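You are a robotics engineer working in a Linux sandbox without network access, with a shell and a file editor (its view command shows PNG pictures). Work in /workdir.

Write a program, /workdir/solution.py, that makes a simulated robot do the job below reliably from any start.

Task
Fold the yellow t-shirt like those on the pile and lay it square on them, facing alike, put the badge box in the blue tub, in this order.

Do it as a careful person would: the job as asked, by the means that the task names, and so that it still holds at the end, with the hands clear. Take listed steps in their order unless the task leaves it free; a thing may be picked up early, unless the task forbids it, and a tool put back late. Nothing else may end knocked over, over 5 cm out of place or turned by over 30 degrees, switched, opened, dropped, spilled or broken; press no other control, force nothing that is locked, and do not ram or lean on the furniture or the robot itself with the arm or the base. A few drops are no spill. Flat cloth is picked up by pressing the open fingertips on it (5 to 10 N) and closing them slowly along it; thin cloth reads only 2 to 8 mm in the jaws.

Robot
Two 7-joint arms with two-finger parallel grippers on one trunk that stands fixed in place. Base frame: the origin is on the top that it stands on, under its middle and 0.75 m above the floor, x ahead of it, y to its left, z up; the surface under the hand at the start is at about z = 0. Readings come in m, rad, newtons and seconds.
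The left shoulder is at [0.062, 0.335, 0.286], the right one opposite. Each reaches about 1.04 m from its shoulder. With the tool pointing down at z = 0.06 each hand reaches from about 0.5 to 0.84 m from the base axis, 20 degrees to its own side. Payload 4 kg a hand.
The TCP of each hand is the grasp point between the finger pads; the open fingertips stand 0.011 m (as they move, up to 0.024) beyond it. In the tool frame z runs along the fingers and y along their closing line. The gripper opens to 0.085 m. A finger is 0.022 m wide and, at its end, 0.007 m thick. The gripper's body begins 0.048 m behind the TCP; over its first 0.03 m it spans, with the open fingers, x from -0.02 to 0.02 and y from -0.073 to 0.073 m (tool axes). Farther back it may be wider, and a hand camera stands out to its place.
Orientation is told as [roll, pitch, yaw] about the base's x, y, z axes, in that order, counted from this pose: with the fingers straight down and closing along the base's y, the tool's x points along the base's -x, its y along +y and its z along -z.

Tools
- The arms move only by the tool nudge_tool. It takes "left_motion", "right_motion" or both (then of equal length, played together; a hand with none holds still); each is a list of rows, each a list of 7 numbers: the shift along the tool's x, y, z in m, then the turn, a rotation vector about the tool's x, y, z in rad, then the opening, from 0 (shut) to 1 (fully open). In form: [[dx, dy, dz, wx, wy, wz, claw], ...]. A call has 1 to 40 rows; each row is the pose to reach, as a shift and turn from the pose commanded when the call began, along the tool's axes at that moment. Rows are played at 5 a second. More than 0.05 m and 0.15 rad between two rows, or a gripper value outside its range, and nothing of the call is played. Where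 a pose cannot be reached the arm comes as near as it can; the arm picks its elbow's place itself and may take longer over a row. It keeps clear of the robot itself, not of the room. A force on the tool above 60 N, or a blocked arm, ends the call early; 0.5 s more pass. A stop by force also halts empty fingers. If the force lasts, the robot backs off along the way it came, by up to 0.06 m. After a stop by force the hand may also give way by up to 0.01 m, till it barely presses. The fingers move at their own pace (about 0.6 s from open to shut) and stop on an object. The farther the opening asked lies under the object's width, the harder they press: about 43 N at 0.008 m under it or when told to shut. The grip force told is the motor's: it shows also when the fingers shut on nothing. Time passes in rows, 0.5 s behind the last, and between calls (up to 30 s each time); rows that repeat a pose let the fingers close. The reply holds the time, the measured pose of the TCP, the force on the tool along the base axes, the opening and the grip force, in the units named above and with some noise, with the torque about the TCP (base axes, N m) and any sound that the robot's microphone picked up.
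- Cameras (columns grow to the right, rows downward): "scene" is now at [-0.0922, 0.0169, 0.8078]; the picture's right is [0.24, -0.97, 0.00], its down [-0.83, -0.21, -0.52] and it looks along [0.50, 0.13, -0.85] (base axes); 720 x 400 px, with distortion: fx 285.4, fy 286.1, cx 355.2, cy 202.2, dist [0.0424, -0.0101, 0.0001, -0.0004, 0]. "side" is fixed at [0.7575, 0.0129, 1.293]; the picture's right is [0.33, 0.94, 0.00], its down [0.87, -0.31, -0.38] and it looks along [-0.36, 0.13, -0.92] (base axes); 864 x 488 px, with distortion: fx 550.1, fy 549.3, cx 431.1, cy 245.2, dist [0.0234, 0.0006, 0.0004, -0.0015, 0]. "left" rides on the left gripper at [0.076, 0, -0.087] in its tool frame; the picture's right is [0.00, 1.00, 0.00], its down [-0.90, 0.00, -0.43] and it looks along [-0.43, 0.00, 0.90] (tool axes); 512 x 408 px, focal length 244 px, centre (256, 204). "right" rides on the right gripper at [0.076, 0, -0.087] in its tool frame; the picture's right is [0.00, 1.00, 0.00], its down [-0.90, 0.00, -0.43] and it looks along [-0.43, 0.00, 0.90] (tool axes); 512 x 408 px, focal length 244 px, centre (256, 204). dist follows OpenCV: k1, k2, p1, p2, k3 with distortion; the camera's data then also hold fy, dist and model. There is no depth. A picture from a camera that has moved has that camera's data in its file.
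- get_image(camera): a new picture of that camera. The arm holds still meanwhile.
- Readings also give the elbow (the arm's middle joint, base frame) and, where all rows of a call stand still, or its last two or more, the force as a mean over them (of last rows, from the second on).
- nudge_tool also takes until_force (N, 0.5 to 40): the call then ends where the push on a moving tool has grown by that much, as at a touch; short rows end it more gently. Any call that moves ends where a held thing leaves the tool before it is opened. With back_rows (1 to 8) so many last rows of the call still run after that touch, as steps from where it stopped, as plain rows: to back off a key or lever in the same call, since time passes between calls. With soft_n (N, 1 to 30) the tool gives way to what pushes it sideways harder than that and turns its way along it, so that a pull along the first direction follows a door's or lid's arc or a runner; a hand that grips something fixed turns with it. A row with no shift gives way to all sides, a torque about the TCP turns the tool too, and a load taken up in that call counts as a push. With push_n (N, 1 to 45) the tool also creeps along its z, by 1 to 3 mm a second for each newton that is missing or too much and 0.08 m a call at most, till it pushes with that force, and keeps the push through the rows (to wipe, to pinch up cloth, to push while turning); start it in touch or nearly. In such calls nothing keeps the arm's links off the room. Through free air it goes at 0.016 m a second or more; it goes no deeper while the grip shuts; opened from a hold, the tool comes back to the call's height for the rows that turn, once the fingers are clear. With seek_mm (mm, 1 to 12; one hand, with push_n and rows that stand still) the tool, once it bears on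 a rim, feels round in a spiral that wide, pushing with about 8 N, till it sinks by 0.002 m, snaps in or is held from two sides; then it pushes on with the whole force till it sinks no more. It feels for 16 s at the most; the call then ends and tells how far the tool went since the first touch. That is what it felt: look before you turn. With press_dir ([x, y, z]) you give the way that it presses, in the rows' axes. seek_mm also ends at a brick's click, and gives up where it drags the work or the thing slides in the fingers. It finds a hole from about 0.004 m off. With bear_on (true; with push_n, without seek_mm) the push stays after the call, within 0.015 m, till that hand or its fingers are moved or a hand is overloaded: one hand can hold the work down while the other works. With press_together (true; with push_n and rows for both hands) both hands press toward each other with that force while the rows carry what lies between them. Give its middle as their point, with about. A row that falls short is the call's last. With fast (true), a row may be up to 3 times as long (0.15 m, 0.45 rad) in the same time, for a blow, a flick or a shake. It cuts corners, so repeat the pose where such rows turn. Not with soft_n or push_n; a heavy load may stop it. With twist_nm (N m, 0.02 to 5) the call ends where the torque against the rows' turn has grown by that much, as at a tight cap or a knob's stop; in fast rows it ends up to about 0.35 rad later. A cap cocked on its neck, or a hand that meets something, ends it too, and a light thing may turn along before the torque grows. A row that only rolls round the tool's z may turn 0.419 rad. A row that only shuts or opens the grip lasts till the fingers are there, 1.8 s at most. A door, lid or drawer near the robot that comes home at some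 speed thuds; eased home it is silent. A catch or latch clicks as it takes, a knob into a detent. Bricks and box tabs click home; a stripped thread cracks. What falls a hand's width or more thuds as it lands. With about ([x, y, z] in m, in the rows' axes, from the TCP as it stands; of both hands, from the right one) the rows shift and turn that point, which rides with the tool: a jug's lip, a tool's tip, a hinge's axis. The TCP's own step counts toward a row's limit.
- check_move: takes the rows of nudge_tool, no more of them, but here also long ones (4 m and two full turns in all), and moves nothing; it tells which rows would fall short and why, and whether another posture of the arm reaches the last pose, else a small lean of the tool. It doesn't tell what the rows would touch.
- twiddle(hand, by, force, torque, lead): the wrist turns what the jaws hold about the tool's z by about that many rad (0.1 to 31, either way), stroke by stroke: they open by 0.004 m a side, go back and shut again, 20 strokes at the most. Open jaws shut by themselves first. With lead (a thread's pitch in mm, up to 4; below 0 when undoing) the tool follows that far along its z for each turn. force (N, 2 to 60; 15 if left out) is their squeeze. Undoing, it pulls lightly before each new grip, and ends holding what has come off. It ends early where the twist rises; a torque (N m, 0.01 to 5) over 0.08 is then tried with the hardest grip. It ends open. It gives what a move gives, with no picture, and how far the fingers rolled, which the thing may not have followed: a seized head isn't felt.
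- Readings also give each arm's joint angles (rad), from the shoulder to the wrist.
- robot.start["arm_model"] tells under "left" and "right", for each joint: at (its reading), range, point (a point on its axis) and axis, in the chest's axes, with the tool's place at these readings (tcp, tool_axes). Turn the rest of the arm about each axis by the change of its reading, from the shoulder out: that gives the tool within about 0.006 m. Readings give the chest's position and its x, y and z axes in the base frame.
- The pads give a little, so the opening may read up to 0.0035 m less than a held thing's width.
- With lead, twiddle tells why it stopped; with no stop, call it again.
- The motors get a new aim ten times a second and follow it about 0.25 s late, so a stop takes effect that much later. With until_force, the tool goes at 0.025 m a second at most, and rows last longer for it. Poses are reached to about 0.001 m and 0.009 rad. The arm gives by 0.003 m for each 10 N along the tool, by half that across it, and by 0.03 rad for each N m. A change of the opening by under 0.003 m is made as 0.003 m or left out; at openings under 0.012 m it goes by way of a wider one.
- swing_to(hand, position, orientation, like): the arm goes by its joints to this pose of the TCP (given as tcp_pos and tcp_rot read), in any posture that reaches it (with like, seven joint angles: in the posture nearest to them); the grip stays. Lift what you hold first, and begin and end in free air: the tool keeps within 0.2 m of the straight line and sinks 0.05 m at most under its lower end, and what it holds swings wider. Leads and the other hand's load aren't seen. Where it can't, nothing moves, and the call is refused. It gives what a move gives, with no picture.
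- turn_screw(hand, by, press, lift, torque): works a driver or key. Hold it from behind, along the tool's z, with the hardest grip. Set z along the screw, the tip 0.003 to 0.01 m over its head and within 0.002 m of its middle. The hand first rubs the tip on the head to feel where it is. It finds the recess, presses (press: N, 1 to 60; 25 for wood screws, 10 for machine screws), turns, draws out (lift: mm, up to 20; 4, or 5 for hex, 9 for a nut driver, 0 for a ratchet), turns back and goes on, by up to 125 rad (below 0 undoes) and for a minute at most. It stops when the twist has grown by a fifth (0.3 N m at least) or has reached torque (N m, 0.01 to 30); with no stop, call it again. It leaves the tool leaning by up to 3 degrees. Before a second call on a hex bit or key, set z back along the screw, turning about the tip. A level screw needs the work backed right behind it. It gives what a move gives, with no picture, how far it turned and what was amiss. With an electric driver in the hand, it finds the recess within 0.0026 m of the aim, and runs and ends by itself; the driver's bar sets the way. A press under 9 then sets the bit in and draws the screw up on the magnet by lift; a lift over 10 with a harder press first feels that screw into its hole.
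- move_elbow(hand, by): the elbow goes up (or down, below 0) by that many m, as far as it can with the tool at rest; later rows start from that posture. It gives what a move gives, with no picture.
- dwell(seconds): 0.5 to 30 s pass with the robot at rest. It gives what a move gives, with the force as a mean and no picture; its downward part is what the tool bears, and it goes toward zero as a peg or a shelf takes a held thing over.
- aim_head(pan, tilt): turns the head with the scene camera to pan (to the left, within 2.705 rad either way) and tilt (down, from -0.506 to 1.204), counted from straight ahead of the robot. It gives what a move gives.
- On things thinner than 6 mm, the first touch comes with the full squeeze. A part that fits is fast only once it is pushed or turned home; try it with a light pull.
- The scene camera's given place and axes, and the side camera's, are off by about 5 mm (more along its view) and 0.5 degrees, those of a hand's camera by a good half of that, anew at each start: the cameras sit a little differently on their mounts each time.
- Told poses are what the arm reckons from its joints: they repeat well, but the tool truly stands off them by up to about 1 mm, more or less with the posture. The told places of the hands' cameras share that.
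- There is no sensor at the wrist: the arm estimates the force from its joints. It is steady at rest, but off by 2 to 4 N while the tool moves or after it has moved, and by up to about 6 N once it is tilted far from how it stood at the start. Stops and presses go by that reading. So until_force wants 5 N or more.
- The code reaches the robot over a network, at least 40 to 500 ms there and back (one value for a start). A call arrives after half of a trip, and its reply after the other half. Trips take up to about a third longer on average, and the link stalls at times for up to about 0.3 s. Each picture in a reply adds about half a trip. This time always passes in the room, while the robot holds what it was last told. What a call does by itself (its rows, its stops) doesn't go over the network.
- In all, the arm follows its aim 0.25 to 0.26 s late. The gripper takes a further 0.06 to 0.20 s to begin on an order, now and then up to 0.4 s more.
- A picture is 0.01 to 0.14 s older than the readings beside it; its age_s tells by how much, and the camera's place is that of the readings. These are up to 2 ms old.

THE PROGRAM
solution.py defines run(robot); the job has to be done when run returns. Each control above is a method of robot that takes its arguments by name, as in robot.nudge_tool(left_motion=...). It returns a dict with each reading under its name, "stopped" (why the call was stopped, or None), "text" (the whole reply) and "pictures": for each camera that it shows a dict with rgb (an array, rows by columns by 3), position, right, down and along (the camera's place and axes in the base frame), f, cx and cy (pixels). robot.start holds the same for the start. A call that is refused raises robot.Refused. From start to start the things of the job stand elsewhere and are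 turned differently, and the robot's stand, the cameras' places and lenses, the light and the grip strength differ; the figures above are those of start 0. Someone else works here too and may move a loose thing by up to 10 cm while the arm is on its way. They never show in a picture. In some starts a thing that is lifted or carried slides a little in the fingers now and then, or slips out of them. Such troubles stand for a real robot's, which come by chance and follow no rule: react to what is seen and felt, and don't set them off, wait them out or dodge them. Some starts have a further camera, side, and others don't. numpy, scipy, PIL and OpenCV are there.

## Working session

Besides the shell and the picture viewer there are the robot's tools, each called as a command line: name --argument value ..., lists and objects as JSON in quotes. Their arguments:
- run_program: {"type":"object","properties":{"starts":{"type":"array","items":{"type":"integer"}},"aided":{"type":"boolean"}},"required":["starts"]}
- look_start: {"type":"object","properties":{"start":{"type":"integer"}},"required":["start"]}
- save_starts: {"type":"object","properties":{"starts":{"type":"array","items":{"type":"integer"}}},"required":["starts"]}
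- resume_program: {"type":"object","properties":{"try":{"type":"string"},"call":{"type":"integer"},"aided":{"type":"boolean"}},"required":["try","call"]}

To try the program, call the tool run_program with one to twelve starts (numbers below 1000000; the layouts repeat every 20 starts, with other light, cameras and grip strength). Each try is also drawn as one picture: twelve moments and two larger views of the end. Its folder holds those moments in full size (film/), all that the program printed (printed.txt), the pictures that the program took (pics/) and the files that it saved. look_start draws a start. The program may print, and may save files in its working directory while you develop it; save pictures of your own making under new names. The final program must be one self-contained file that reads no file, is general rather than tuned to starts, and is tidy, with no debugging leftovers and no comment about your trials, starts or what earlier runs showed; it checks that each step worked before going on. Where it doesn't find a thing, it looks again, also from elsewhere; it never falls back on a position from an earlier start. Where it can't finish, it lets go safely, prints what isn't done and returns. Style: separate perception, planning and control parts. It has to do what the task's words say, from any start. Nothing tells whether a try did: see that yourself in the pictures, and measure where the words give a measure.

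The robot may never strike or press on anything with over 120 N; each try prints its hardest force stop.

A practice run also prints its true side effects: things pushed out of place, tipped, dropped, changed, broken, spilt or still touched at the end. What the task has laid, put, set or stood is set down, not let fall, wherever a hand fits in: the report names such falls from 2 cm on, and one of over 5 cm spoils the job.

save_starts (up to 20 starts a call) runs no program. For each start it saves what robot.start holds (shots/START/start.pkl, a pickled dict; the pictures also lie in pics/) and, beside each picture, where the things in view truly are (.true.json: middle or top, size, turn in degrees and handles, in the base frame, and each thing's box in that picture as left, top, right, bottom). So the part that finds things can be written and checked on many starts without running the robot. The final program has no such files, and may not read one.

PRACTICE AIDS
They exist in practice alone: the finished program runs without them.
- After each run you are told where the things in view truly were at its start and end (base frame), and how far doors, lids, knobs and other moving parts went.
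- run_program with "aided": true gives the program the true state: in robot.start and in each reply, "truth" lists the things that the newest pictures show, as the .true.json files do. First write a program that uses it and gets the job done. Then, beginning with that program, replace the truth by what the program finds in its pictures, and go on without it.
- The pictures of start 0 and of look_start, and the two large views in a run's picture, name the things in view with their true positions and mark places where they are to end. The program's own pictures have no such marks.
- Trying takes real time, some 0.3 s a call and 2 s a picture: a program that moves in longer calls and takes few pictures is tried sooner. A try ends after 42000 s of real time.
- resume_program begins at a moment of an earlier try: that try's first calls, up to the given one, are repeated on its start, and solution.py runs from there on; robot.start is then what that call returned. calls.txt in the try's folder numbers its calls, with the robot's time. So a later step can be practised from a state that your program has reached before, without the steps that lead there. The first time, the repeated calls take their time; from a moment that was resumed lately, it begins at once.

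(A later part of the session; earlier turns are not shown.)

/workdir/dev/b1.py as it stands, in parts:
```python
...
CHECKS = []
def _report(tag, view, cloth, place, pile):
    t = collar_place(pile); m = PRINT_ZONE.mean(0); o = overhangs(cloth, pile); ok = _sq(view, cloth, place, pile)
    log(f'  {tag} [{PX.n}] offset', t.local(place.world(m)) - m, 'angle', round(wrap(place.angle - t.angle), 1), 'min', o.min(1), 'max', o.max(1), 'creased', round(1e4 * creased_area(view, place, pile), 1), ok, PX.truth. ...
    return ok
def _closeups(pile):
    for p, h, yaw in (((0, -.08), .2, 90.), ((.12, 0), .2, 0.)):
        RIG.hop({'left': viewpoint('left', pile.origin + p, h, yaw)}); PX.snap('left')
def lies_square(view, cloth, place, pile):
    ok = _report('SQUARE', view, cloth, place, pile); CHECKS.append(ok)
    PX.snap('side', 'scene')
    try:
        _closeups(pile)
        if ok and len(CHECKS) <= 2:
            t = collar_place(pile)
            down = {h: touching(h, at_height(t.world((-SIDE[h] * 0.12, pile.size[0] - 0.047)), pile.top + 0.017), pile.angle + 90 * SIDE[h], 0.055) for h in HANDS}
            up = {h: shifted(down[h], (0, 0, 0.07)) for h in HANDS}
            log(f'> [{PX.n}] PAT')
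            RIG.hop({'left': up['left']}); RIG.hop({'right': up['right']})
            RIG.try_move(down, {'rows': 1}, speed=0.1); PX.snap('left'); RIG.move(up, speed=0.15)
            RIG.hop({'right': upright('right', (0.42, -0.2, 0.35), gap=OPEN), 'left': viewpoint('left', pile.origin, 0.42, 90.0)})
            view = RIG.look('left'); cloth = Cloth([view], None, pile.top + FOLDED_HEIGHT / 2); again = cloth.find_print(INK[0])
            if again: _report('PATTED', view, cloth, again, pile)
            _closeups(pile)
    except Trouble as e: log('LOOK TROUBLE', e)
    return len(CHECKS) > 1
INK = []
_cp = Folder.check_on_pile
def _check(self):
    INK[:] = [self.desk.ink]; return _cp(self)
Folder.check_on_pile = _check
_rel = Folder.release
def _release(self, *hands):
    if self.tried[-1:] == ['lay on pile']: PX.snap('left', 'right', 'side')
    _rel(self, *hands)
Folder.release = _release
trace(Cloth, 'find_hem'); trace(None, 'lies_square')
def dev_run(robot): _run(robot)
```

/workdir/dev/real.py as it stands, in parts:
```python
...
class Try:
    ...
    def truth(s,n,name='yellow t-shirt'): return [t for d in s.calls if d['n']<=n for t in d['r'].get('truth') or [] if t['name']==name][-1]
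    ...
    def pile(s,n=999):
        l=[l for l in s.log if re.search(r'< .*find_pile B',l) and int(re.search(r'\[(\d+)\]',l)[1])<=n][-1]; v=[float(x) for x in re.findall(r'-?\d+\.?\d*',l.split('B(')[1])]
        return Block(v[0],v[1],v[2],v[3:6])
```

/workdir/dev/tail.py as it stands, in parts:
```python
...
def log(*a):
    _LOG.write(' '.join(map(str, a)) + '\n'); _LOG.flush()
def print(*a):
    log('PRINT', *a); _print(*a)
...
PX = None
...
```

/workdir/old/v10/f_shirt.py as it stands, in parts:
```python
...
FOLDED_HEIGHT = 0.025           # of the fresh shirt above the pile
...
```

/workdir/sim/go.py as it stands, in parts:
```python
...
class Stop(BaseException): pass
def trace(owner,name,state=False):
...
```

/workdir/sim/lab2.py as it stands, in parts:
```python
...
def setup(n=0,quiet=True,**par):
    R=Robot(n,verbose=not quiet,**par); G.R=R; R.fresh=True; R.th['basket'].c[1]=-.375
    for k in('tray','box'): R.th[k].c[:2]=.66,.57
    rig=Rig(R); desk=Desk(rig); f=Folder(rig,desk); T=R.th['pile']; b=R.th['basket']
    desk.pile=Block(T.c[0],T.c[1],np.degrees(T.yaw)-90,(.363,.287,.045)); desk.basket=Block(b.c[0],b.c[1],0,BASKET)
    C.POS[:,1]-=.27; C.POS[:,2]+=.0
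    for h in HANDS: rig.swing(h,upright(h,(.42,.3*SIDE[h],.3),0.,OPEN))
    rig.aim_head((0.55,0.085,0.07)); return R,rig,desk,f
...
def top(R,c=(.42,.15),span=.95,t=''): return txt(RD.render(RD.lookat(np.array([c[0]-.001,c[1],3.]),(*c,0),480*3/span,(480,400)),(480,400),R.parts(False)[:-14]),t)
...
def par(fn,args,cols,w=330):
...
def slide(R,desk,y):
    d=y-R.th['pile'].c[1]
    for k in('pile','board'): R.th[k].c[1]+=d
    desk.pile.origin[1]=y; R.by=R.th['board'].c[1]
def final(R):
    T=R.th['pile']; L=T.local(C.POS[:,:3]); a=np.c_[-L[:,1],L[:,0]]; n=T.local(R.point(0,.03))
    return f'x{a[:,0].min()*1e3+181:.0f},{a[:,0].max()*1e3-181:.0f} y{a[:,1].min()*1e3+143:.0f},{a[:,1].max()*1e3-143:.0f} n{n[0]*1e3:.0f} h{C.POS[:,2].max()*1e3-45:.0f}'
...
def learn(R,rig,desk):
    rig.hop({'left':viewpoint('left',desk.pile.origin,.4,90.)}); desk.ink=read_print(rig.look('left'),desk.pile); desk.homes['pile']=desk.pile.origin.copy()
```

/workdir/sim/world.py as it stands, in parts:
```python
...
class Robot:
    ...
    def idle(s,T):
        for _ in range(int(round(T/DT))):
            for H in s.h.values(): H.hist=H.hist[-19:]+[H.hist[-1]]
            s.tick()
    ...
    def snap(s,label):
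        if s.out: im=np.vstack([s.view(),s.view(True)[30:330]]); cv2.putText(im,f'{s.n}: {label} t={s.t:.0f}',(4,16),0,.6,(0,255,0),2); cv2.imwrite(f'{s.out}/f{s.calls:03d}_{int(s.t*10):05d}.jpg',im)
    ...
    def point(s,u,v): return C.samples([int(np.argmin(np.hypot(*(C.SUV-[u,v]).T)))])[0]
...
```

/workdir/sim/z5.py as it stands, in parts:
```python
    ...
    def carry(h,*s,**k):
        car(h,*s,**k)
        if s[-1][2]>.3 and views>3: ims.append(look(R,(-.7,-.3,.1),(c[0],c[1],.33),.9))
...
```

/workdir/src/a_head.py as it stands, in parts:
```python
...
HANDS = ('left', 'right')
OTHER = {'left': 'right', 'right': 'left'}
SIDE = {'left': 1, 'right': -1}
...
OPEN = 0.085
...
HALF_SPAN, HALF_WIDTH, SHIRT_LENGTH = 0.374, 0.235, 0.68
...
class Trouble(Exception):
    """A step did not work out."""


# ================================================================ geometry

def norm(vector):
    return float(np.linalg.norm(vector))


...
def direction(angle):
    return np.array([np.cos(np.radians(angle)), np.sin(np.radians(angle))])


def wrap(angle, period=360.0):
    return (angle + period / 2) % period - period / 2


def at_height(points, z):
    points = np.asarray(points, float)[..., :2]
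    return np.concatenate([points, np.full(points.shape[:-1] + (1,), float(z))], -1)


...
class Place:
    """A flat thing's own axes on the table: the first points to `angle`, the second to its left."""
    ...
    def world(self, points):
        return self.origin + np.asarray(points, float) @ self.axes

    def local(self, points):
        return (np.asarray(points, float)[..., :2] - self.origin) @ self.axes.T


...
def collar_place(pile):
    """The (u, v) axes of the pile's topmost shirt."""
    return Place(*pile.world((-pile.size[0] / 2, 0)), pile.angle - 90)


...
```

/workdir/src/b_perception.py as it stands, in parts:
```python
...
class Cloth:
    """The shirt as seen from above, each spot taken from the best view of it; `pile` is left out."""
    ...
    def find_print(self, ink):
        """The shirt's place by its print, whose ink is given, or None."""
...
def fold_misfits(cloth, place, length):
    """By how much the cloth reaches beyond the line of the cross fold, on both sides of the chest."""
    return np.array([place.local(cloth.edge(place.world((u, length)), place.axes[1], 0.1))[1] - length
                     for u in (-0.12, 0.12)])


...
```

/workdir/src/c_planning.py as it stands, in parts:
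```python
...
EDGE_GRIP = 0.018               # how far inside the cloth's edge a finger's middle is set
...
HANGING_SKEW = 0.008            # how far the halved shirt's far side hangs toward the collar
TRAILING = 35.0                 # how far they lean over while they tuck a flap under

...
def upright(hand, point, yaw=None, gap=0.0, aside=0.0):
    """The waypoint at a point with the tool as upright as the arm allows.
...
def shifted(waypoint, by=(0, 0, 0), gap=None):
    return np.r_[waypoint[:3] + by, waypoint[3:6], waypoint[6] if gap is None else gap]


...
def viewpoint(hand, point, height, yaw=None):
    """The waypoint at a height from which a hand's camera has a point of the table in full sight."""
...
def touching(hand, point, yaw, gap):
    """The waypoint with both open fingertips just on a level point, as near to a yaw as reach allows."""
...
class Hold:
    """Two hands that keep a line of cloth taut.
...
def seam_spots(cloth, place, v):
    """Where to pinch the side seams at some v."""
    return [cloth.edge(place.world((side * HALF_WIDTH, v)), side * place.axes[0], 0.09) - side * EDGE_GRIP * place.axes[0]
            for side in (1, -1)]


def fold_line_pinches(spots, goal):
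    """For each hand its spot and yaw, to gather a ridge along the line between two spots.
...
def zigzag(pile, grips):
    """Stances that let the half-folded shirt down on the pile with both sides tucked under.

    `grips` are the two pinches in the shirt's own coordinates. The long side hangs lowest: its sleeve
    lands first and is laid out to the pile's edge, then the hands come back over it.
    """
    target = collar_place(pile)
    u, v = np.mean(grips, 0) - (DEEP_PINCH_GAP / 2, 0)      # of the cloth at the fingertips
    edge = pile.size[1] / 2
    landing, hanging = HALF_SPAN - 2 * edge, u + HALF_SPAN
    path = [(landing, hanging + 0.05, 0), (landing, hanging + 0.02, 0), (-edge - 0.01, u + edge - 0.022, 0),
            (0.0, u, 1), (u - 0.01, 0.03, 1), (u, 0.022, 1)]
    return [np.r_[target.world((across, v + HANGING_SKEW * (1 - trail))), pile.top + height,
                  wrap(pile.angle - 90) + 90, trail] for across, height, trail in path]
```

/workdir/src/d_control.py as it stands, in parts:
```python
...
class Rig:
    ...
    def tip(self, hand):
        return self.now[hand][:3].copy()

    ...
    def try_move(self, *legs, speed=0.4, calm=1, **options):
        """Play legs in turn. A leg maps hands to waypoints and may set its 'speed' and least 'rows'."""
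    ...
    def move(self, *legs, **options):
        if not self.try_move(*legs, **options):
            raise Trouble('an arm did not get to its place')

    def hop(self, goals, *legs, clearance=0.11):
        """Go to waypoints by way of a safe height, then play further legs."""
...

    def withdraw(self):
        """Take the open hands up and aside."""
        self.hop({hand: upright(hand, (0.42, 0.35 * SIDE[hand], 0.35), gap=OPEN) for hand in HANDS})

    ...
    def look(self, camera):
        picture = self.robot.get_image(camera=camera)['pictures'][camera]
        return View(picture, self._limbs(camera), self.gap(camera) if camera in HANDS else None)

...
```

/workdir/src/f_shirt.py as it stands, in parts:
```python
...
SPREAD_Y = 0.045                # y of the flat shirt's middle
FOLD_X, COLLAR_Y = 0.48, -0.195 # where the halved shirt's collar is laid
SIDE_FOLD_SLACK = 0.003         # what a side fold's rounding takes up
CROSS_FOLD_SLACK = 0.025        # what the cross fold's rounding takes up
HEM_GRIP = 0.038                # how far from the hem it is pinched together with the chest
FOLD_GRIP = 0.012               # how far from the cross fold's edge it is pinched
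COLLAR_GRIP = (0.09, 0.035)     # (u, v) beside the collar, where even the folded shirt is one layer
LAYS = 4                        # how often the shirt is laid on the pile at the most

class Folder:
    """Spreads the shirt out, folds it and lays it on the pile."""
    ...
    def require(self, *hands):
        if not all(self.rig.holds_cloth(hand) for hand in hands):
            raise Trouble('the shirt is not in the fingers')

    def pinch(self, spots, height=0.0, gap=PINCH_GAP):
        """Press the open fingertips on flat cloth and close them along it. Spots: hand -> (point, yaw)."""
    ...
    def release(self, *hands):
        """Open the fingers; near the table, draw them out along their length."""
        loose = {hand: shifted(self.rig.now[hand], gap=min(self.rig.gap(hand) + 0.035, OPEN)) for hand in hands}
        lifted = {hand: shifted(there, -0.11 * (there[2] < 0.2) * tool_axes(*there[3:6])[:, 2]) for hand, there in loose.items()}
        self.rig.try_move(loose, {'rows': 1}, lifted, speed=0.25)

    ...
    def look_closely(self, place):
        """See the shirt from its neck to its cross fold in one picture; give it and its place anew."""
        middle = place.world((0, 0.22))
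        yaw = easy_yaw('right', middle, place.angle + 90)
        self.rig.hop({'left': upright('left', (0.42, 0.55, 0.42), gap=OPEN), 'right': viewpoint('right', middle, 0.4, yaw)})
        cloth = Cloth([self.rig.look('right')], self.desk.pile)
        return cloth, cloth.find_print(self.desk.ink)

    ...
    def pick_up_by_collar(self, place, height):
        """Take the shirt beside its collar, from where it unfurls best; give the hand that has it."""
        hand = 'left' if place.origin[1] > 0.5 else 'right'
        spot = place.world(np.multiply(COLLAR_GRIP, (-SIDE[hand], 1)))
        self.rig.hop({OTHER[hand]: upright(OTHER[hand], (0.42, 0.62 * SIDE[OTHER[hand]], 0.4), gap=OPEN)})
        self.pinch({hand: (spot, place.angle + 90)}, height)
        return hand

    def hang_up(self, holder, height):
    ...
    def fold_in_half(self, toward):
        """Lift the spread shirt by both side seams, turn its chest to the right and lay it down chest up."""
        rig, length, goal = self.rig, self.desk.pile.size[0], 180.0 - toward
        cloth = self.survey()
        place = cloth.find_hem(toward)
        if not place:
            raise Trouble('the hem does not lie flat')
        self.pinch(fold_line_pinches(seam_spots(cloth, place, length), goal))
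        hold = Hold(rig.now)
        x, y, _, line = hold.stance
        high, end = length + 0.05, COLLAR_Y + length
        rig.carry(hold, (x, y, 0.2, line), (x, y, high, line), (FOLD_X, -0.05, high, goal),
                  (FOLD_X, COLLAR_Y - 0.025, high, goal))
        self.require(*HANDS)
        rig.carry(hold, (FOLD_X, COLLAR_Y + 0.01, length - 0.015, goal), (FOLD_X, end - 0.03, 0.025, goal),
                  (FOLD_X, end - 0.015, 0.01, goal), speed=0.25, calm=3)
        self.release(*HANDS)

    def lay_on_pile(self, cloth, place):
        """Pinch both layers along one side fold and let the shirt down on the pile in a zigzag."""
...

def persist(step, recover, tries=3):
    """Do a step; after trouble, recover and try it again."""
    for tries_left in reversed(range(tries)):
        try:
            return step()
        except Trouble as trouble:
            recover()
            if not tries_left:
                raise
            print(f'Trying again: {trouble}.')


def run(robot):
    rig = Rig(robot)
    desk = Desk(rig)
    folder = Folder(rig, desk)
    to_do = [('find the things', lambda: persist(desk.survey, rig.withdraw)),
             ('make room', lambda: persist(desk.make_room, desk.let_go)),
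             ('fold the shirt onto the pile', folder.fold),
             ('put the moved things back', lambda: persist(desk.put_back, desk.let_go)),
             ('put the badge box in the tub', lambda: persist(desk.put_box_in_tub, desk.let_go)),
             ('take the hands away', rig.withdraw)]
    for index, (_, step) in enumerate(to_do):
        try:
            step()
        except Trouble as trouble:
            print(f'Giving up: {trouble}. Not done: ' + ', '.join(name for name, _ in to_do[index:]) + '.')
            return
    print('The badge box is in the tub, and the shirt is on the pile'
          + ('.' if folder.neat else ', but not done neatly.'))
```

View /workdir/sim/v1.png

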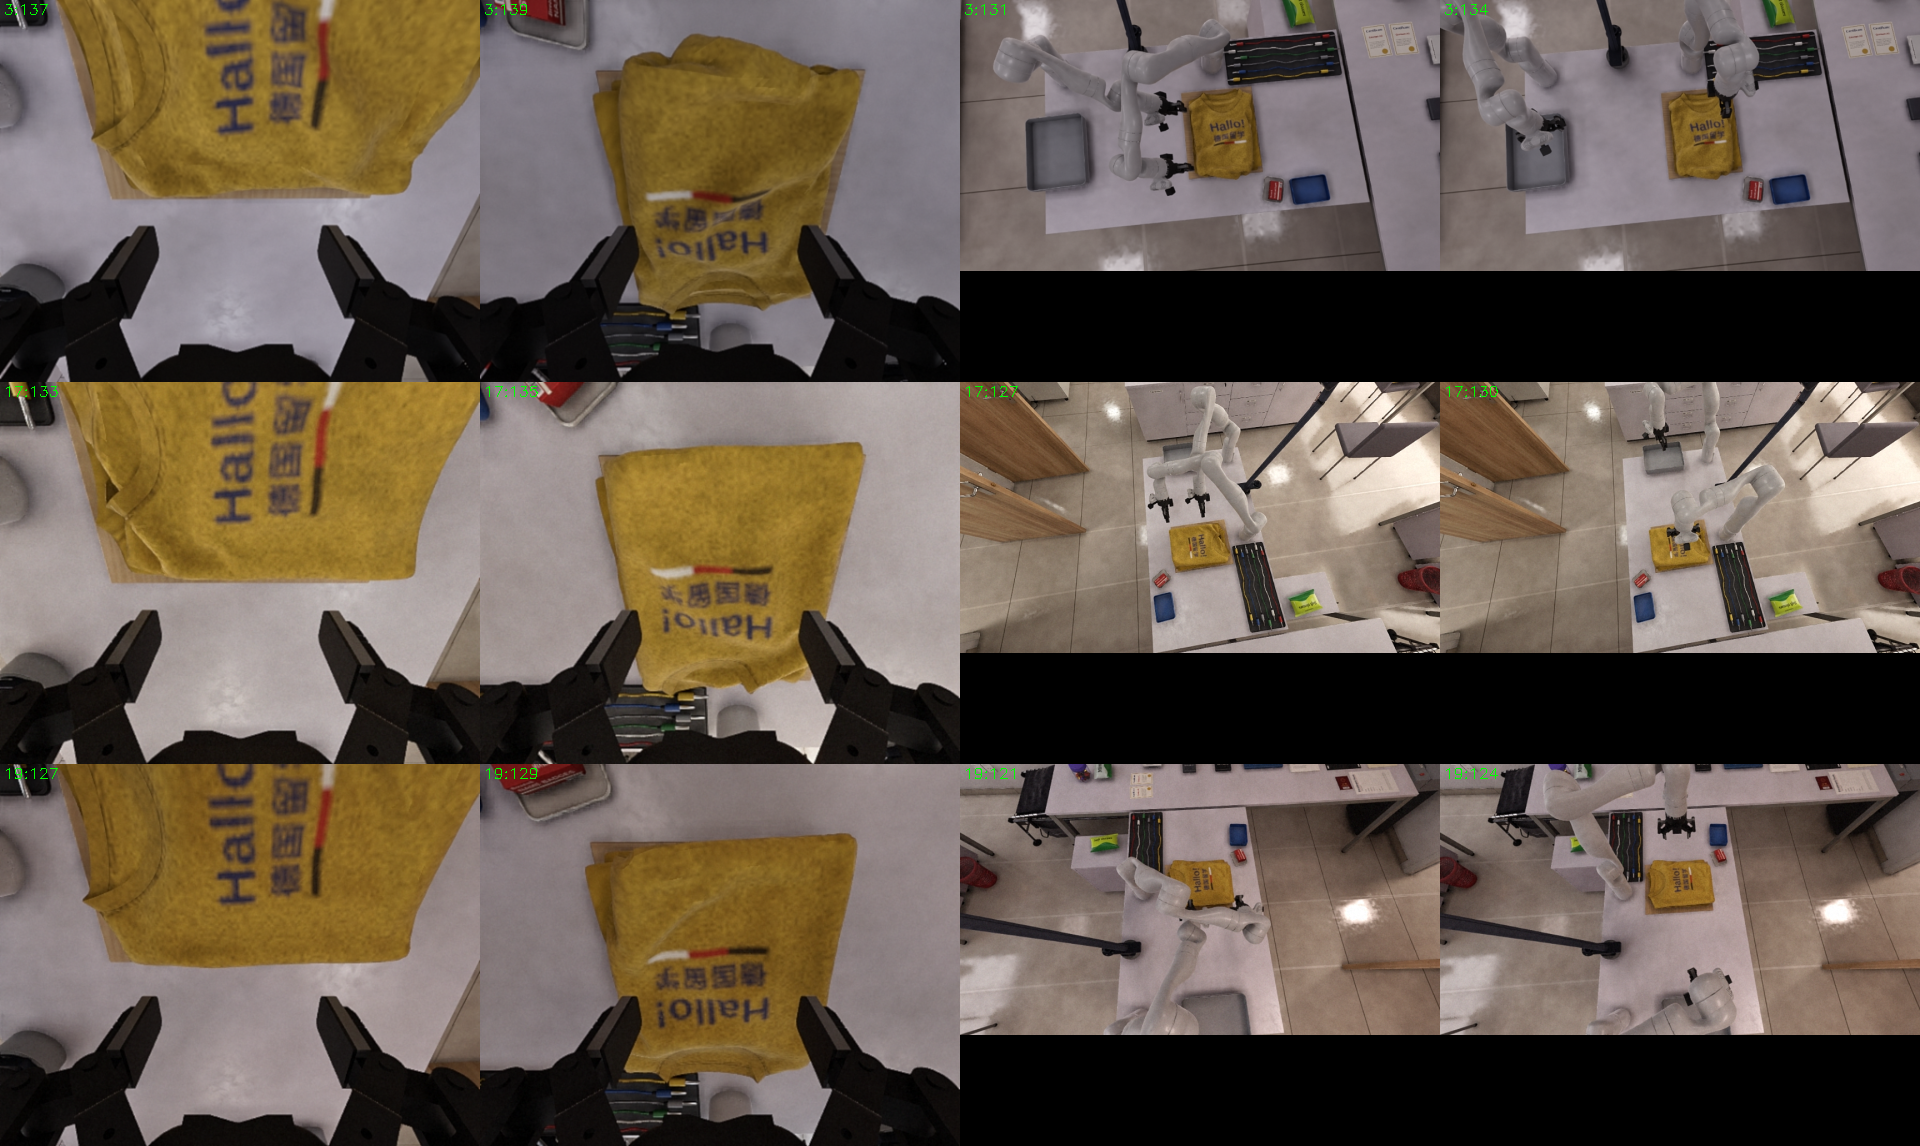

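View /workdir/sim/v.png

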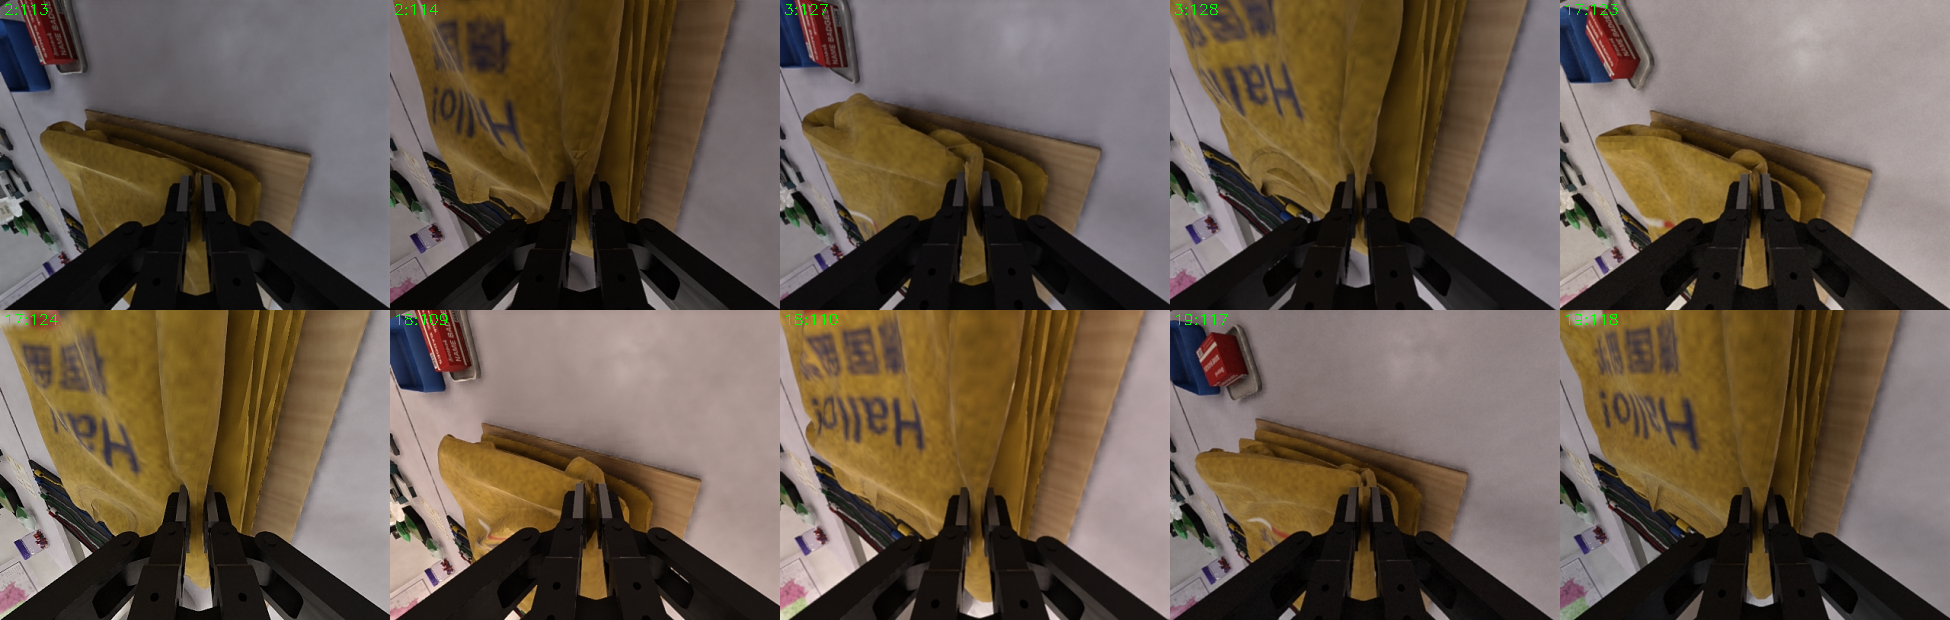

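```bash
cd /workdir && python3 - <<'EOF'
p='src/f_shirt.py'; s=open(p).read()
def rep(a,b):
    global s
    assert s.count(a)==1,(a,s.count(a)); s=s.replace(a,b)
rep('''FOLD_X, COLLAR_Y = 0.48, -0.195 # where the halved shirt's collar is laid
''','''FOLD_X, COLLAR_Y = 0.48, -0.21  # where the halved shirt's collar lands
DRAG = 0.045                    # how far it is dragged on from there, which pulls its lower layer straight
''')
rep('''CROSS_FOLD_SLACK = 0.025        # what the cross fold's rounding takes up
HEM_GRIP = 0.038                # how far from the hem it is pinched together with the chest
''','''CROSS_FOLD_SLACK = 0.016        # what the cross fold's rounding takes up
HEM_GRIP = 0.033                # how far from the hem it is pinched together with the chest
''')
rep('''COLLAR_GRIP = (0.09, 0.035)     # (u, v) beside the collar, where even the folded shirt is one layer
''','''COLLAR_GRIPS = ((0.09, 0.04), (0.09, 0.07), (0.09, 0.11))      # (u, v) beside the collar
''')
rep('''        spot = place.world(np.multiply(COLLAR_GRIP, (-SIDE[hand], 1)))
        self.rig.hop({OTHER[hand]: upright(OTHER[hand], (0.42, 0.62 * SIDE[OTHER[hand]], 0.4), gap=OPEN)})
        self.pinch({hand: (spot, place.angle + 90)}, height)
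        return hand
''','''        spots = iter(place.world(np.multiply(COLLAR_GRIPS, (-SIDE[hand], 1))))
        self.rig.hop({OTHER[hand]: upright(OTHER[hand], (0.42, 0.62 * SIDE[OTHER[hand]], 0.4), gap=OPEN)})
        persist(lambda: self.pinch({hand: (next(spots), place.angle + 90)}, height), lambda: self.release(hand))
        return hand
''')
rep('''        self.pinch(fold_line_pinches(seam_spots(cloth, place, length), goal))
        hold = Hold(rig.now)
        x, y, _, line = hold.stance
        high, end = length + 0.05, COLLAR_Y + length
        rig.carry(hold, (x, y, 0.2, line), (x, y, high, line), (FOLD_X, -0.05, high, goal),
                  (FOLD_X, COLLAR_Y - 0.025, high, goal))
        self.require(*HANDS)
        rig.carry(hold, (FOLD_X, COLLAR_Y + 0.01, length - 0.015, goal), (FOLD_X, end - 0.03, 0.025, goal),
                  (FOLD_X, end - 0.015, 0.01, goal), speed=0.25, calm=3)
''','''        self.pinch(fold_line_pinches(seam_spots(cloth, place, length + 0.002), goal))
        hold = Hold(rig.now)
        x, y, _, line = hold.stance
        rig.tauten(hold, 2 * (HALF_WIDTH - EDGE_GRIP) - 0.004)
        high, end = length + 0.05, COLLAR_Y + DRAG + length
        rig.carry(hold, (x, y, 0.2, line), (x, y, high, line), (FOLD_X, -0.05, high, goal),
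                  (FOLD_X, COLLAR_Y - 0.01, high, goal))
        self.require(*HANDS)
        rig.carry(hold, (FOLD_X, COLLAR_Y + 0.025, length - 0.015, goal), (FOLD_X, end - 0.035, 0.025, goal),
                  (FOLD_X, end, 0.01, goal), speed=0.25, calm=3)
''')
a=s.index('def persist('); b=s.index('def run(robot)')
pers=s[a:b]; s=s[:a]+s[b:]
open(p,'w').write(s)

p='src/a_head.py'; s=open(p).read()
rep('''    """A step did not work out."""


''','''    """A step did not work out."""


'''+pers)
open(p,'w').write(s)

p='src/d_control.py'; s=open(p).read()
rep('''    def withdraw(self):
''','''    def tauten(self, hold, span):
        """Lift a hold that is too narrow, and widen it to a span or till the cloth between the hands pulls."""
        if span - hold.span < 0.008:
            return
        self.carry(hold, hold.stance + (0, 0, 0.04, 0), calm=1)
        step = np.r_[direction(hold.stance[3]), 0] * (span - hold.span) / 2
        arrived = self.try_move({hand: shifted(self.now[hand], SIDE[hand] * step) for hand in HANDS},
                                speed=0.02, until_force=5)
        hold.span = norm(self.tip('left') - self.tip('right')) - (0 if arrived else 0.005)

    def withdraw(self):
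''')
open(p,'w').write(s)

p='src/c_planning.py'; s=open(p).read()
rep('''TRAILING = 35.0 ''','''LOOP_ROOM, LOOP_TURN = 0.02, 4.0    # the first flap is laid so far out, most where its fold stands in a loop
TRAILING = 35.0 ''')
rep('''    landing, hanging = HALF_SPAN - 2 * edge, u + HALF_SPAN
    path = [(landing, hanging + 0.05, 0), (landing, hanging + 0.02, 0), (-edge - 0.01, u + edge - 0.022, 0),
            (0.0, u, 1), (u - 0.01, 0.03, 1), (u, 0.022, 1)]
    return [np.r_[target.world((across, v + HANGING_SKEW * (1 - trail))), pile.top + height,
                  wrap(pile.angle - 90) + 90, trail] for across, height, trail in path]
''','''    landing, hanging = HALF_SPAN - 2 * edge - LOOP_ROOM, u + HALF_SPAN
    path = [(landing, hanging + 0.05, 0), (landing, hanging + 0.02, 0), (-edge - 0.01, u + edge - 0.022 + LOOP_ROOM, 0),
            (0.0, u, 1), (u - 0.01, 0.03, 1), (u, 0.022, 1)]
    return [np.r_[target.world((across, v + HANGING_SKEW * (1 - back))), pile.top + height,
                  wrap(pile.angle - 90) + 90 + LOOP_TURN * (1 - back), back] for across, height, back in path]
''')
open(p,'w').write(s)

s=open('dev/b1.py').read()
a=s.index('def lies_square(view'); b=s.index('INK = []')
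s=s[:a]+'''def lies_square(view, cloth, place, pile):
    ok = _report('SQUARE', view, cloth, place, pile); CHECKS.append(ok)
    PX.snap('side', 'scene')
    try:
        _closeups(pile)
        t = collar_place(pile)
        log(f'> [{PX.n}] PAT')
        down = touching('left', at_height(t.world((-0.112, pile.size[0] - 0.04)), pile.top + 0.016), pile.angle + 90, 0.04)
        up = shifted(down, (0, 0, 0.07))
        RIG.hop({'left': up}); RIG.try_move({'left': down}, {'rows': 3}, speed=0.1); PX.snap('left', 'side'); RIG.move({'left': up}, speed=0.15)
        RIG.hop({'left': viewpoint('left', pile.origin, 0.42, 90.0)})
        view = RIG.look('left'); cloth = Cloth([view], None, pile.top + FOLDED_HEIGHT / 2); again = cloth.find_print(INK[0])
        if again: _report('PATTED', view, cloth, again, pile)
        _closeups(pile)
    except Trouble as e: log('LOOK TROUBLE', e)
    raise Stop()
LOOP_ROOM, LOOP_TURN = {0: (.02, 4.), 1: (.028, 7.), 2: (.012, 4.), 3: (.028, 4.), 4: (.02, 4.)}[LANE % 5]
_lop = Folder.lay_on_pile
def _lay(self, cloth, place):
    global HEM_GRIP
    t = PX.truth.get('yellow t-shirt'); length = self.desk.pile.size[0]
    if t:
        c = place.local(np.array(t['own_corners'][:2])); true = c[1, 1] + (c[0, 1] - c[1, 1]) * (0.148 - c[1, 0]) / (c[0, 0] - c[1, 0])
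        pred = 2 * (length + fold_misfits(cloth, place, length)[1]) + CROSS_FOLD_SLACK - SHIRT_LENGTH
        HEM_GRIP = float(np.clip(true + 0.024 - pred, 0.033, 0.055)); log('  HEM true', round(true, 3), 'predicted', round(pred, 3), 'grip', round(HEM_GRIP, 3), 'loop', LOOP_ROOM, LOOP_TURN)
    _lop(self, cloth, place)
Folder.lay_on_pile = _lay
trace(Rig, 'tauten')
'''+s[b:]
open('dev/b1.py','w').write(s)
EOF
./build.sh 60 dev/b1.py; cat > sim/z7.py <<'EOF'
from z5 import *
def one(n,drag,squeeze):
    R,rig,desk,f=setup(n,**dict(lb=.017,comp=.03)); learn(R,rig,desk); G.DRAG=drag
    P=Place(.04,.06,-90); C.POS[:,:2]=P.world(np.c_[-C.UV[:,0]*squeeze,C.UV[:,1]]); C.POS[:,0]=np.where(C.POS[:,0]<.13,.26-C.POS[:,0],C.POS[:,0]); C.POS[:,2]=.002+.008*(C.UV[:,1]<.09)+(squeeze<1)*.008*(1+np.sin(C.UV[:,0]*70)); C.DV[:]=0; R.quiet=0; R.idle(1.5)
    try:
        f.fold_in_half(0.); cloth,pl=f.look_closely(Place(.48,-.17,0)); ims=[top(R,(.48,0),.8,f'{drag} {squeeze}')]
        print(n,drag,squeeze,'origin',pl.origin,pl.angle,'fold',fold_misfits(cloth,pl,.363),'hem',[pl.local(R.point(u,.675)[:2]) for u in(-.22,0,.22)],R.warnings[:3])
        slide(R,desk,.385); f.lay_on_pile(cloth,pl); R.idle(.6); t=final(R)
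    except Exception as e: t=repr(e); ims=[top(R,(.48,0),.8,t)]; traceback.print_exc()
    print(n,t,R.warnings[:3]); c=(*desk.pile.origin,.06)
    return ims+[top(R,c[:2],.55,f'{n} {t}')]
par(one,[(0,0.,1),(0,.045,1),(1,.045,.92),(2,.06,1)],4,440)
EOF
cd sim && grep -n "exec\|import" go.py | head; timeout 550 python3 z7.py
```

```text
built Fri Jan 1 15:32:51 UTC 2027 1602
2:import os,sys,time,shutil,glob,traceback,re
4:from world import *
6:import mont
8:for _f in sorted(glob.glob('/workdir/src/?_*.py')): exec(compile(open(_f).read(),_f,'exec'))
0 0.045 1 origin [ 0.482 -0.133] -0.9387846205385983 fold [-0.009  0.001] hem [array([0.241, 0.08 ]), array([0.021, 0.066]), array([-0.195,  0.047])] []
0 x-8,-8 y-15,32 n59 h54 ['!! [18] t=46.2 press left 33']
2 0.06 1 origin [ 0.48  -0.123] -0.4010694631987235 fold [-0.007  0.003] hem [array([0.228, 0.082]), array([0.007, 0.081]), array([-0.213,  0.083])] []
2 x13,8 y-29,6 n8 h49 ['!! [18] t=46.2 press left 33']
0 0.0 1 origin [ 0.478 -0.179] -1.1603919687620419 fold [-0.01   0.005] hem [array([0.245, 0.103]), array([0.027, 0.073]), array([-0.191,  0.05 ])] []
0 x39,1 y-8,-4 n23 h52 ['!! [18] t=46.2 press left 33']
1 0.045 0.92 origin [ 0.473 -0.141] -1.1359064015147737 fold [-0.009 -0.007] hem [array([0.233, 0.087]), array([0.012, 0.08 ]), array([-0.207,  0.081])] []
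1 x-6,7 y9,14 n59 h52 ['!! [18] t=46.2 press right 33']
```

View /workdir/sim/v.png

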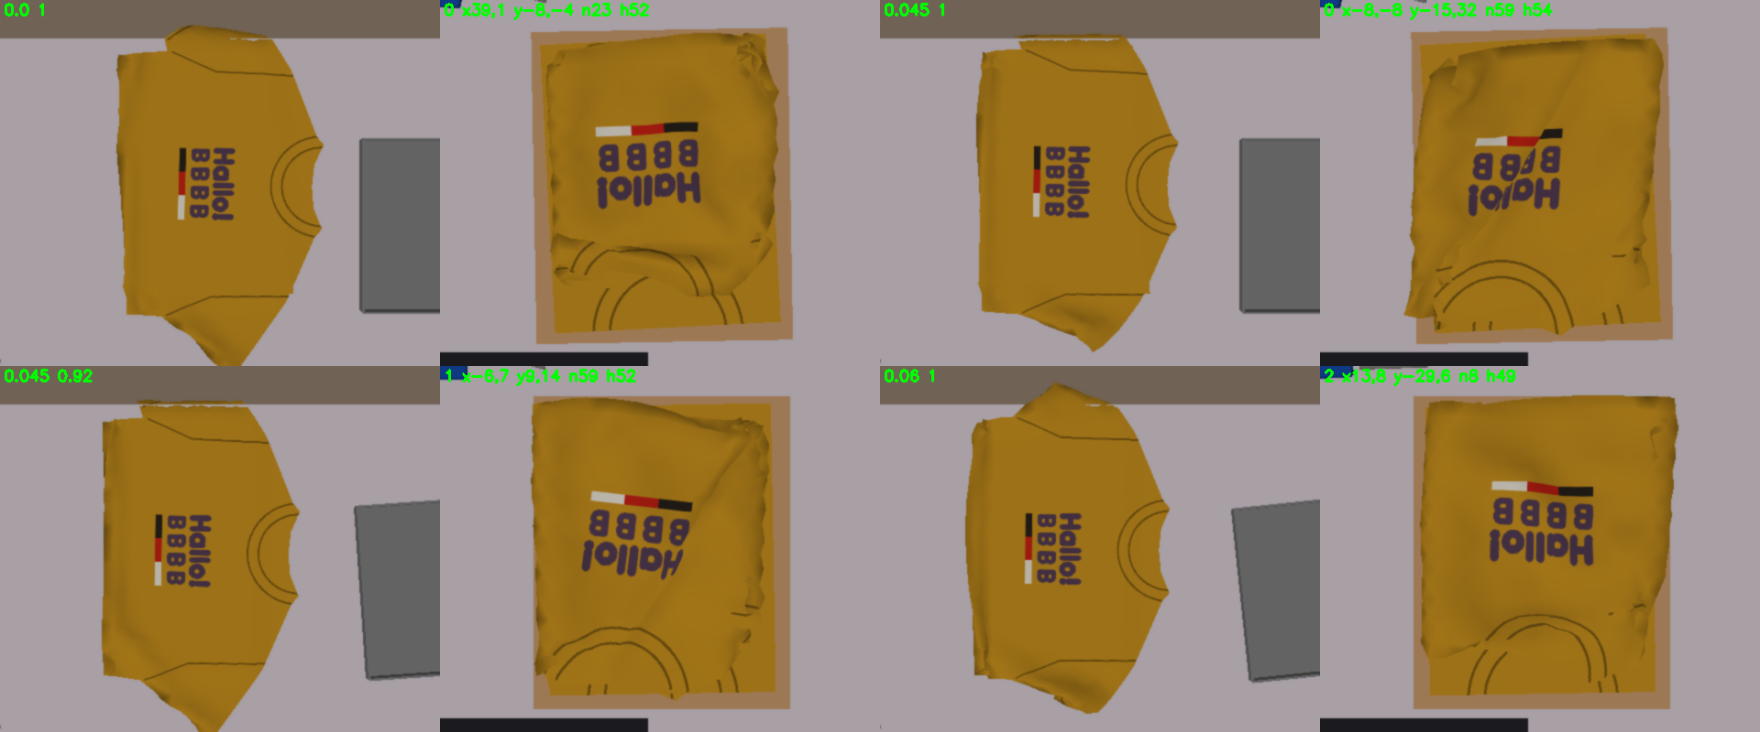

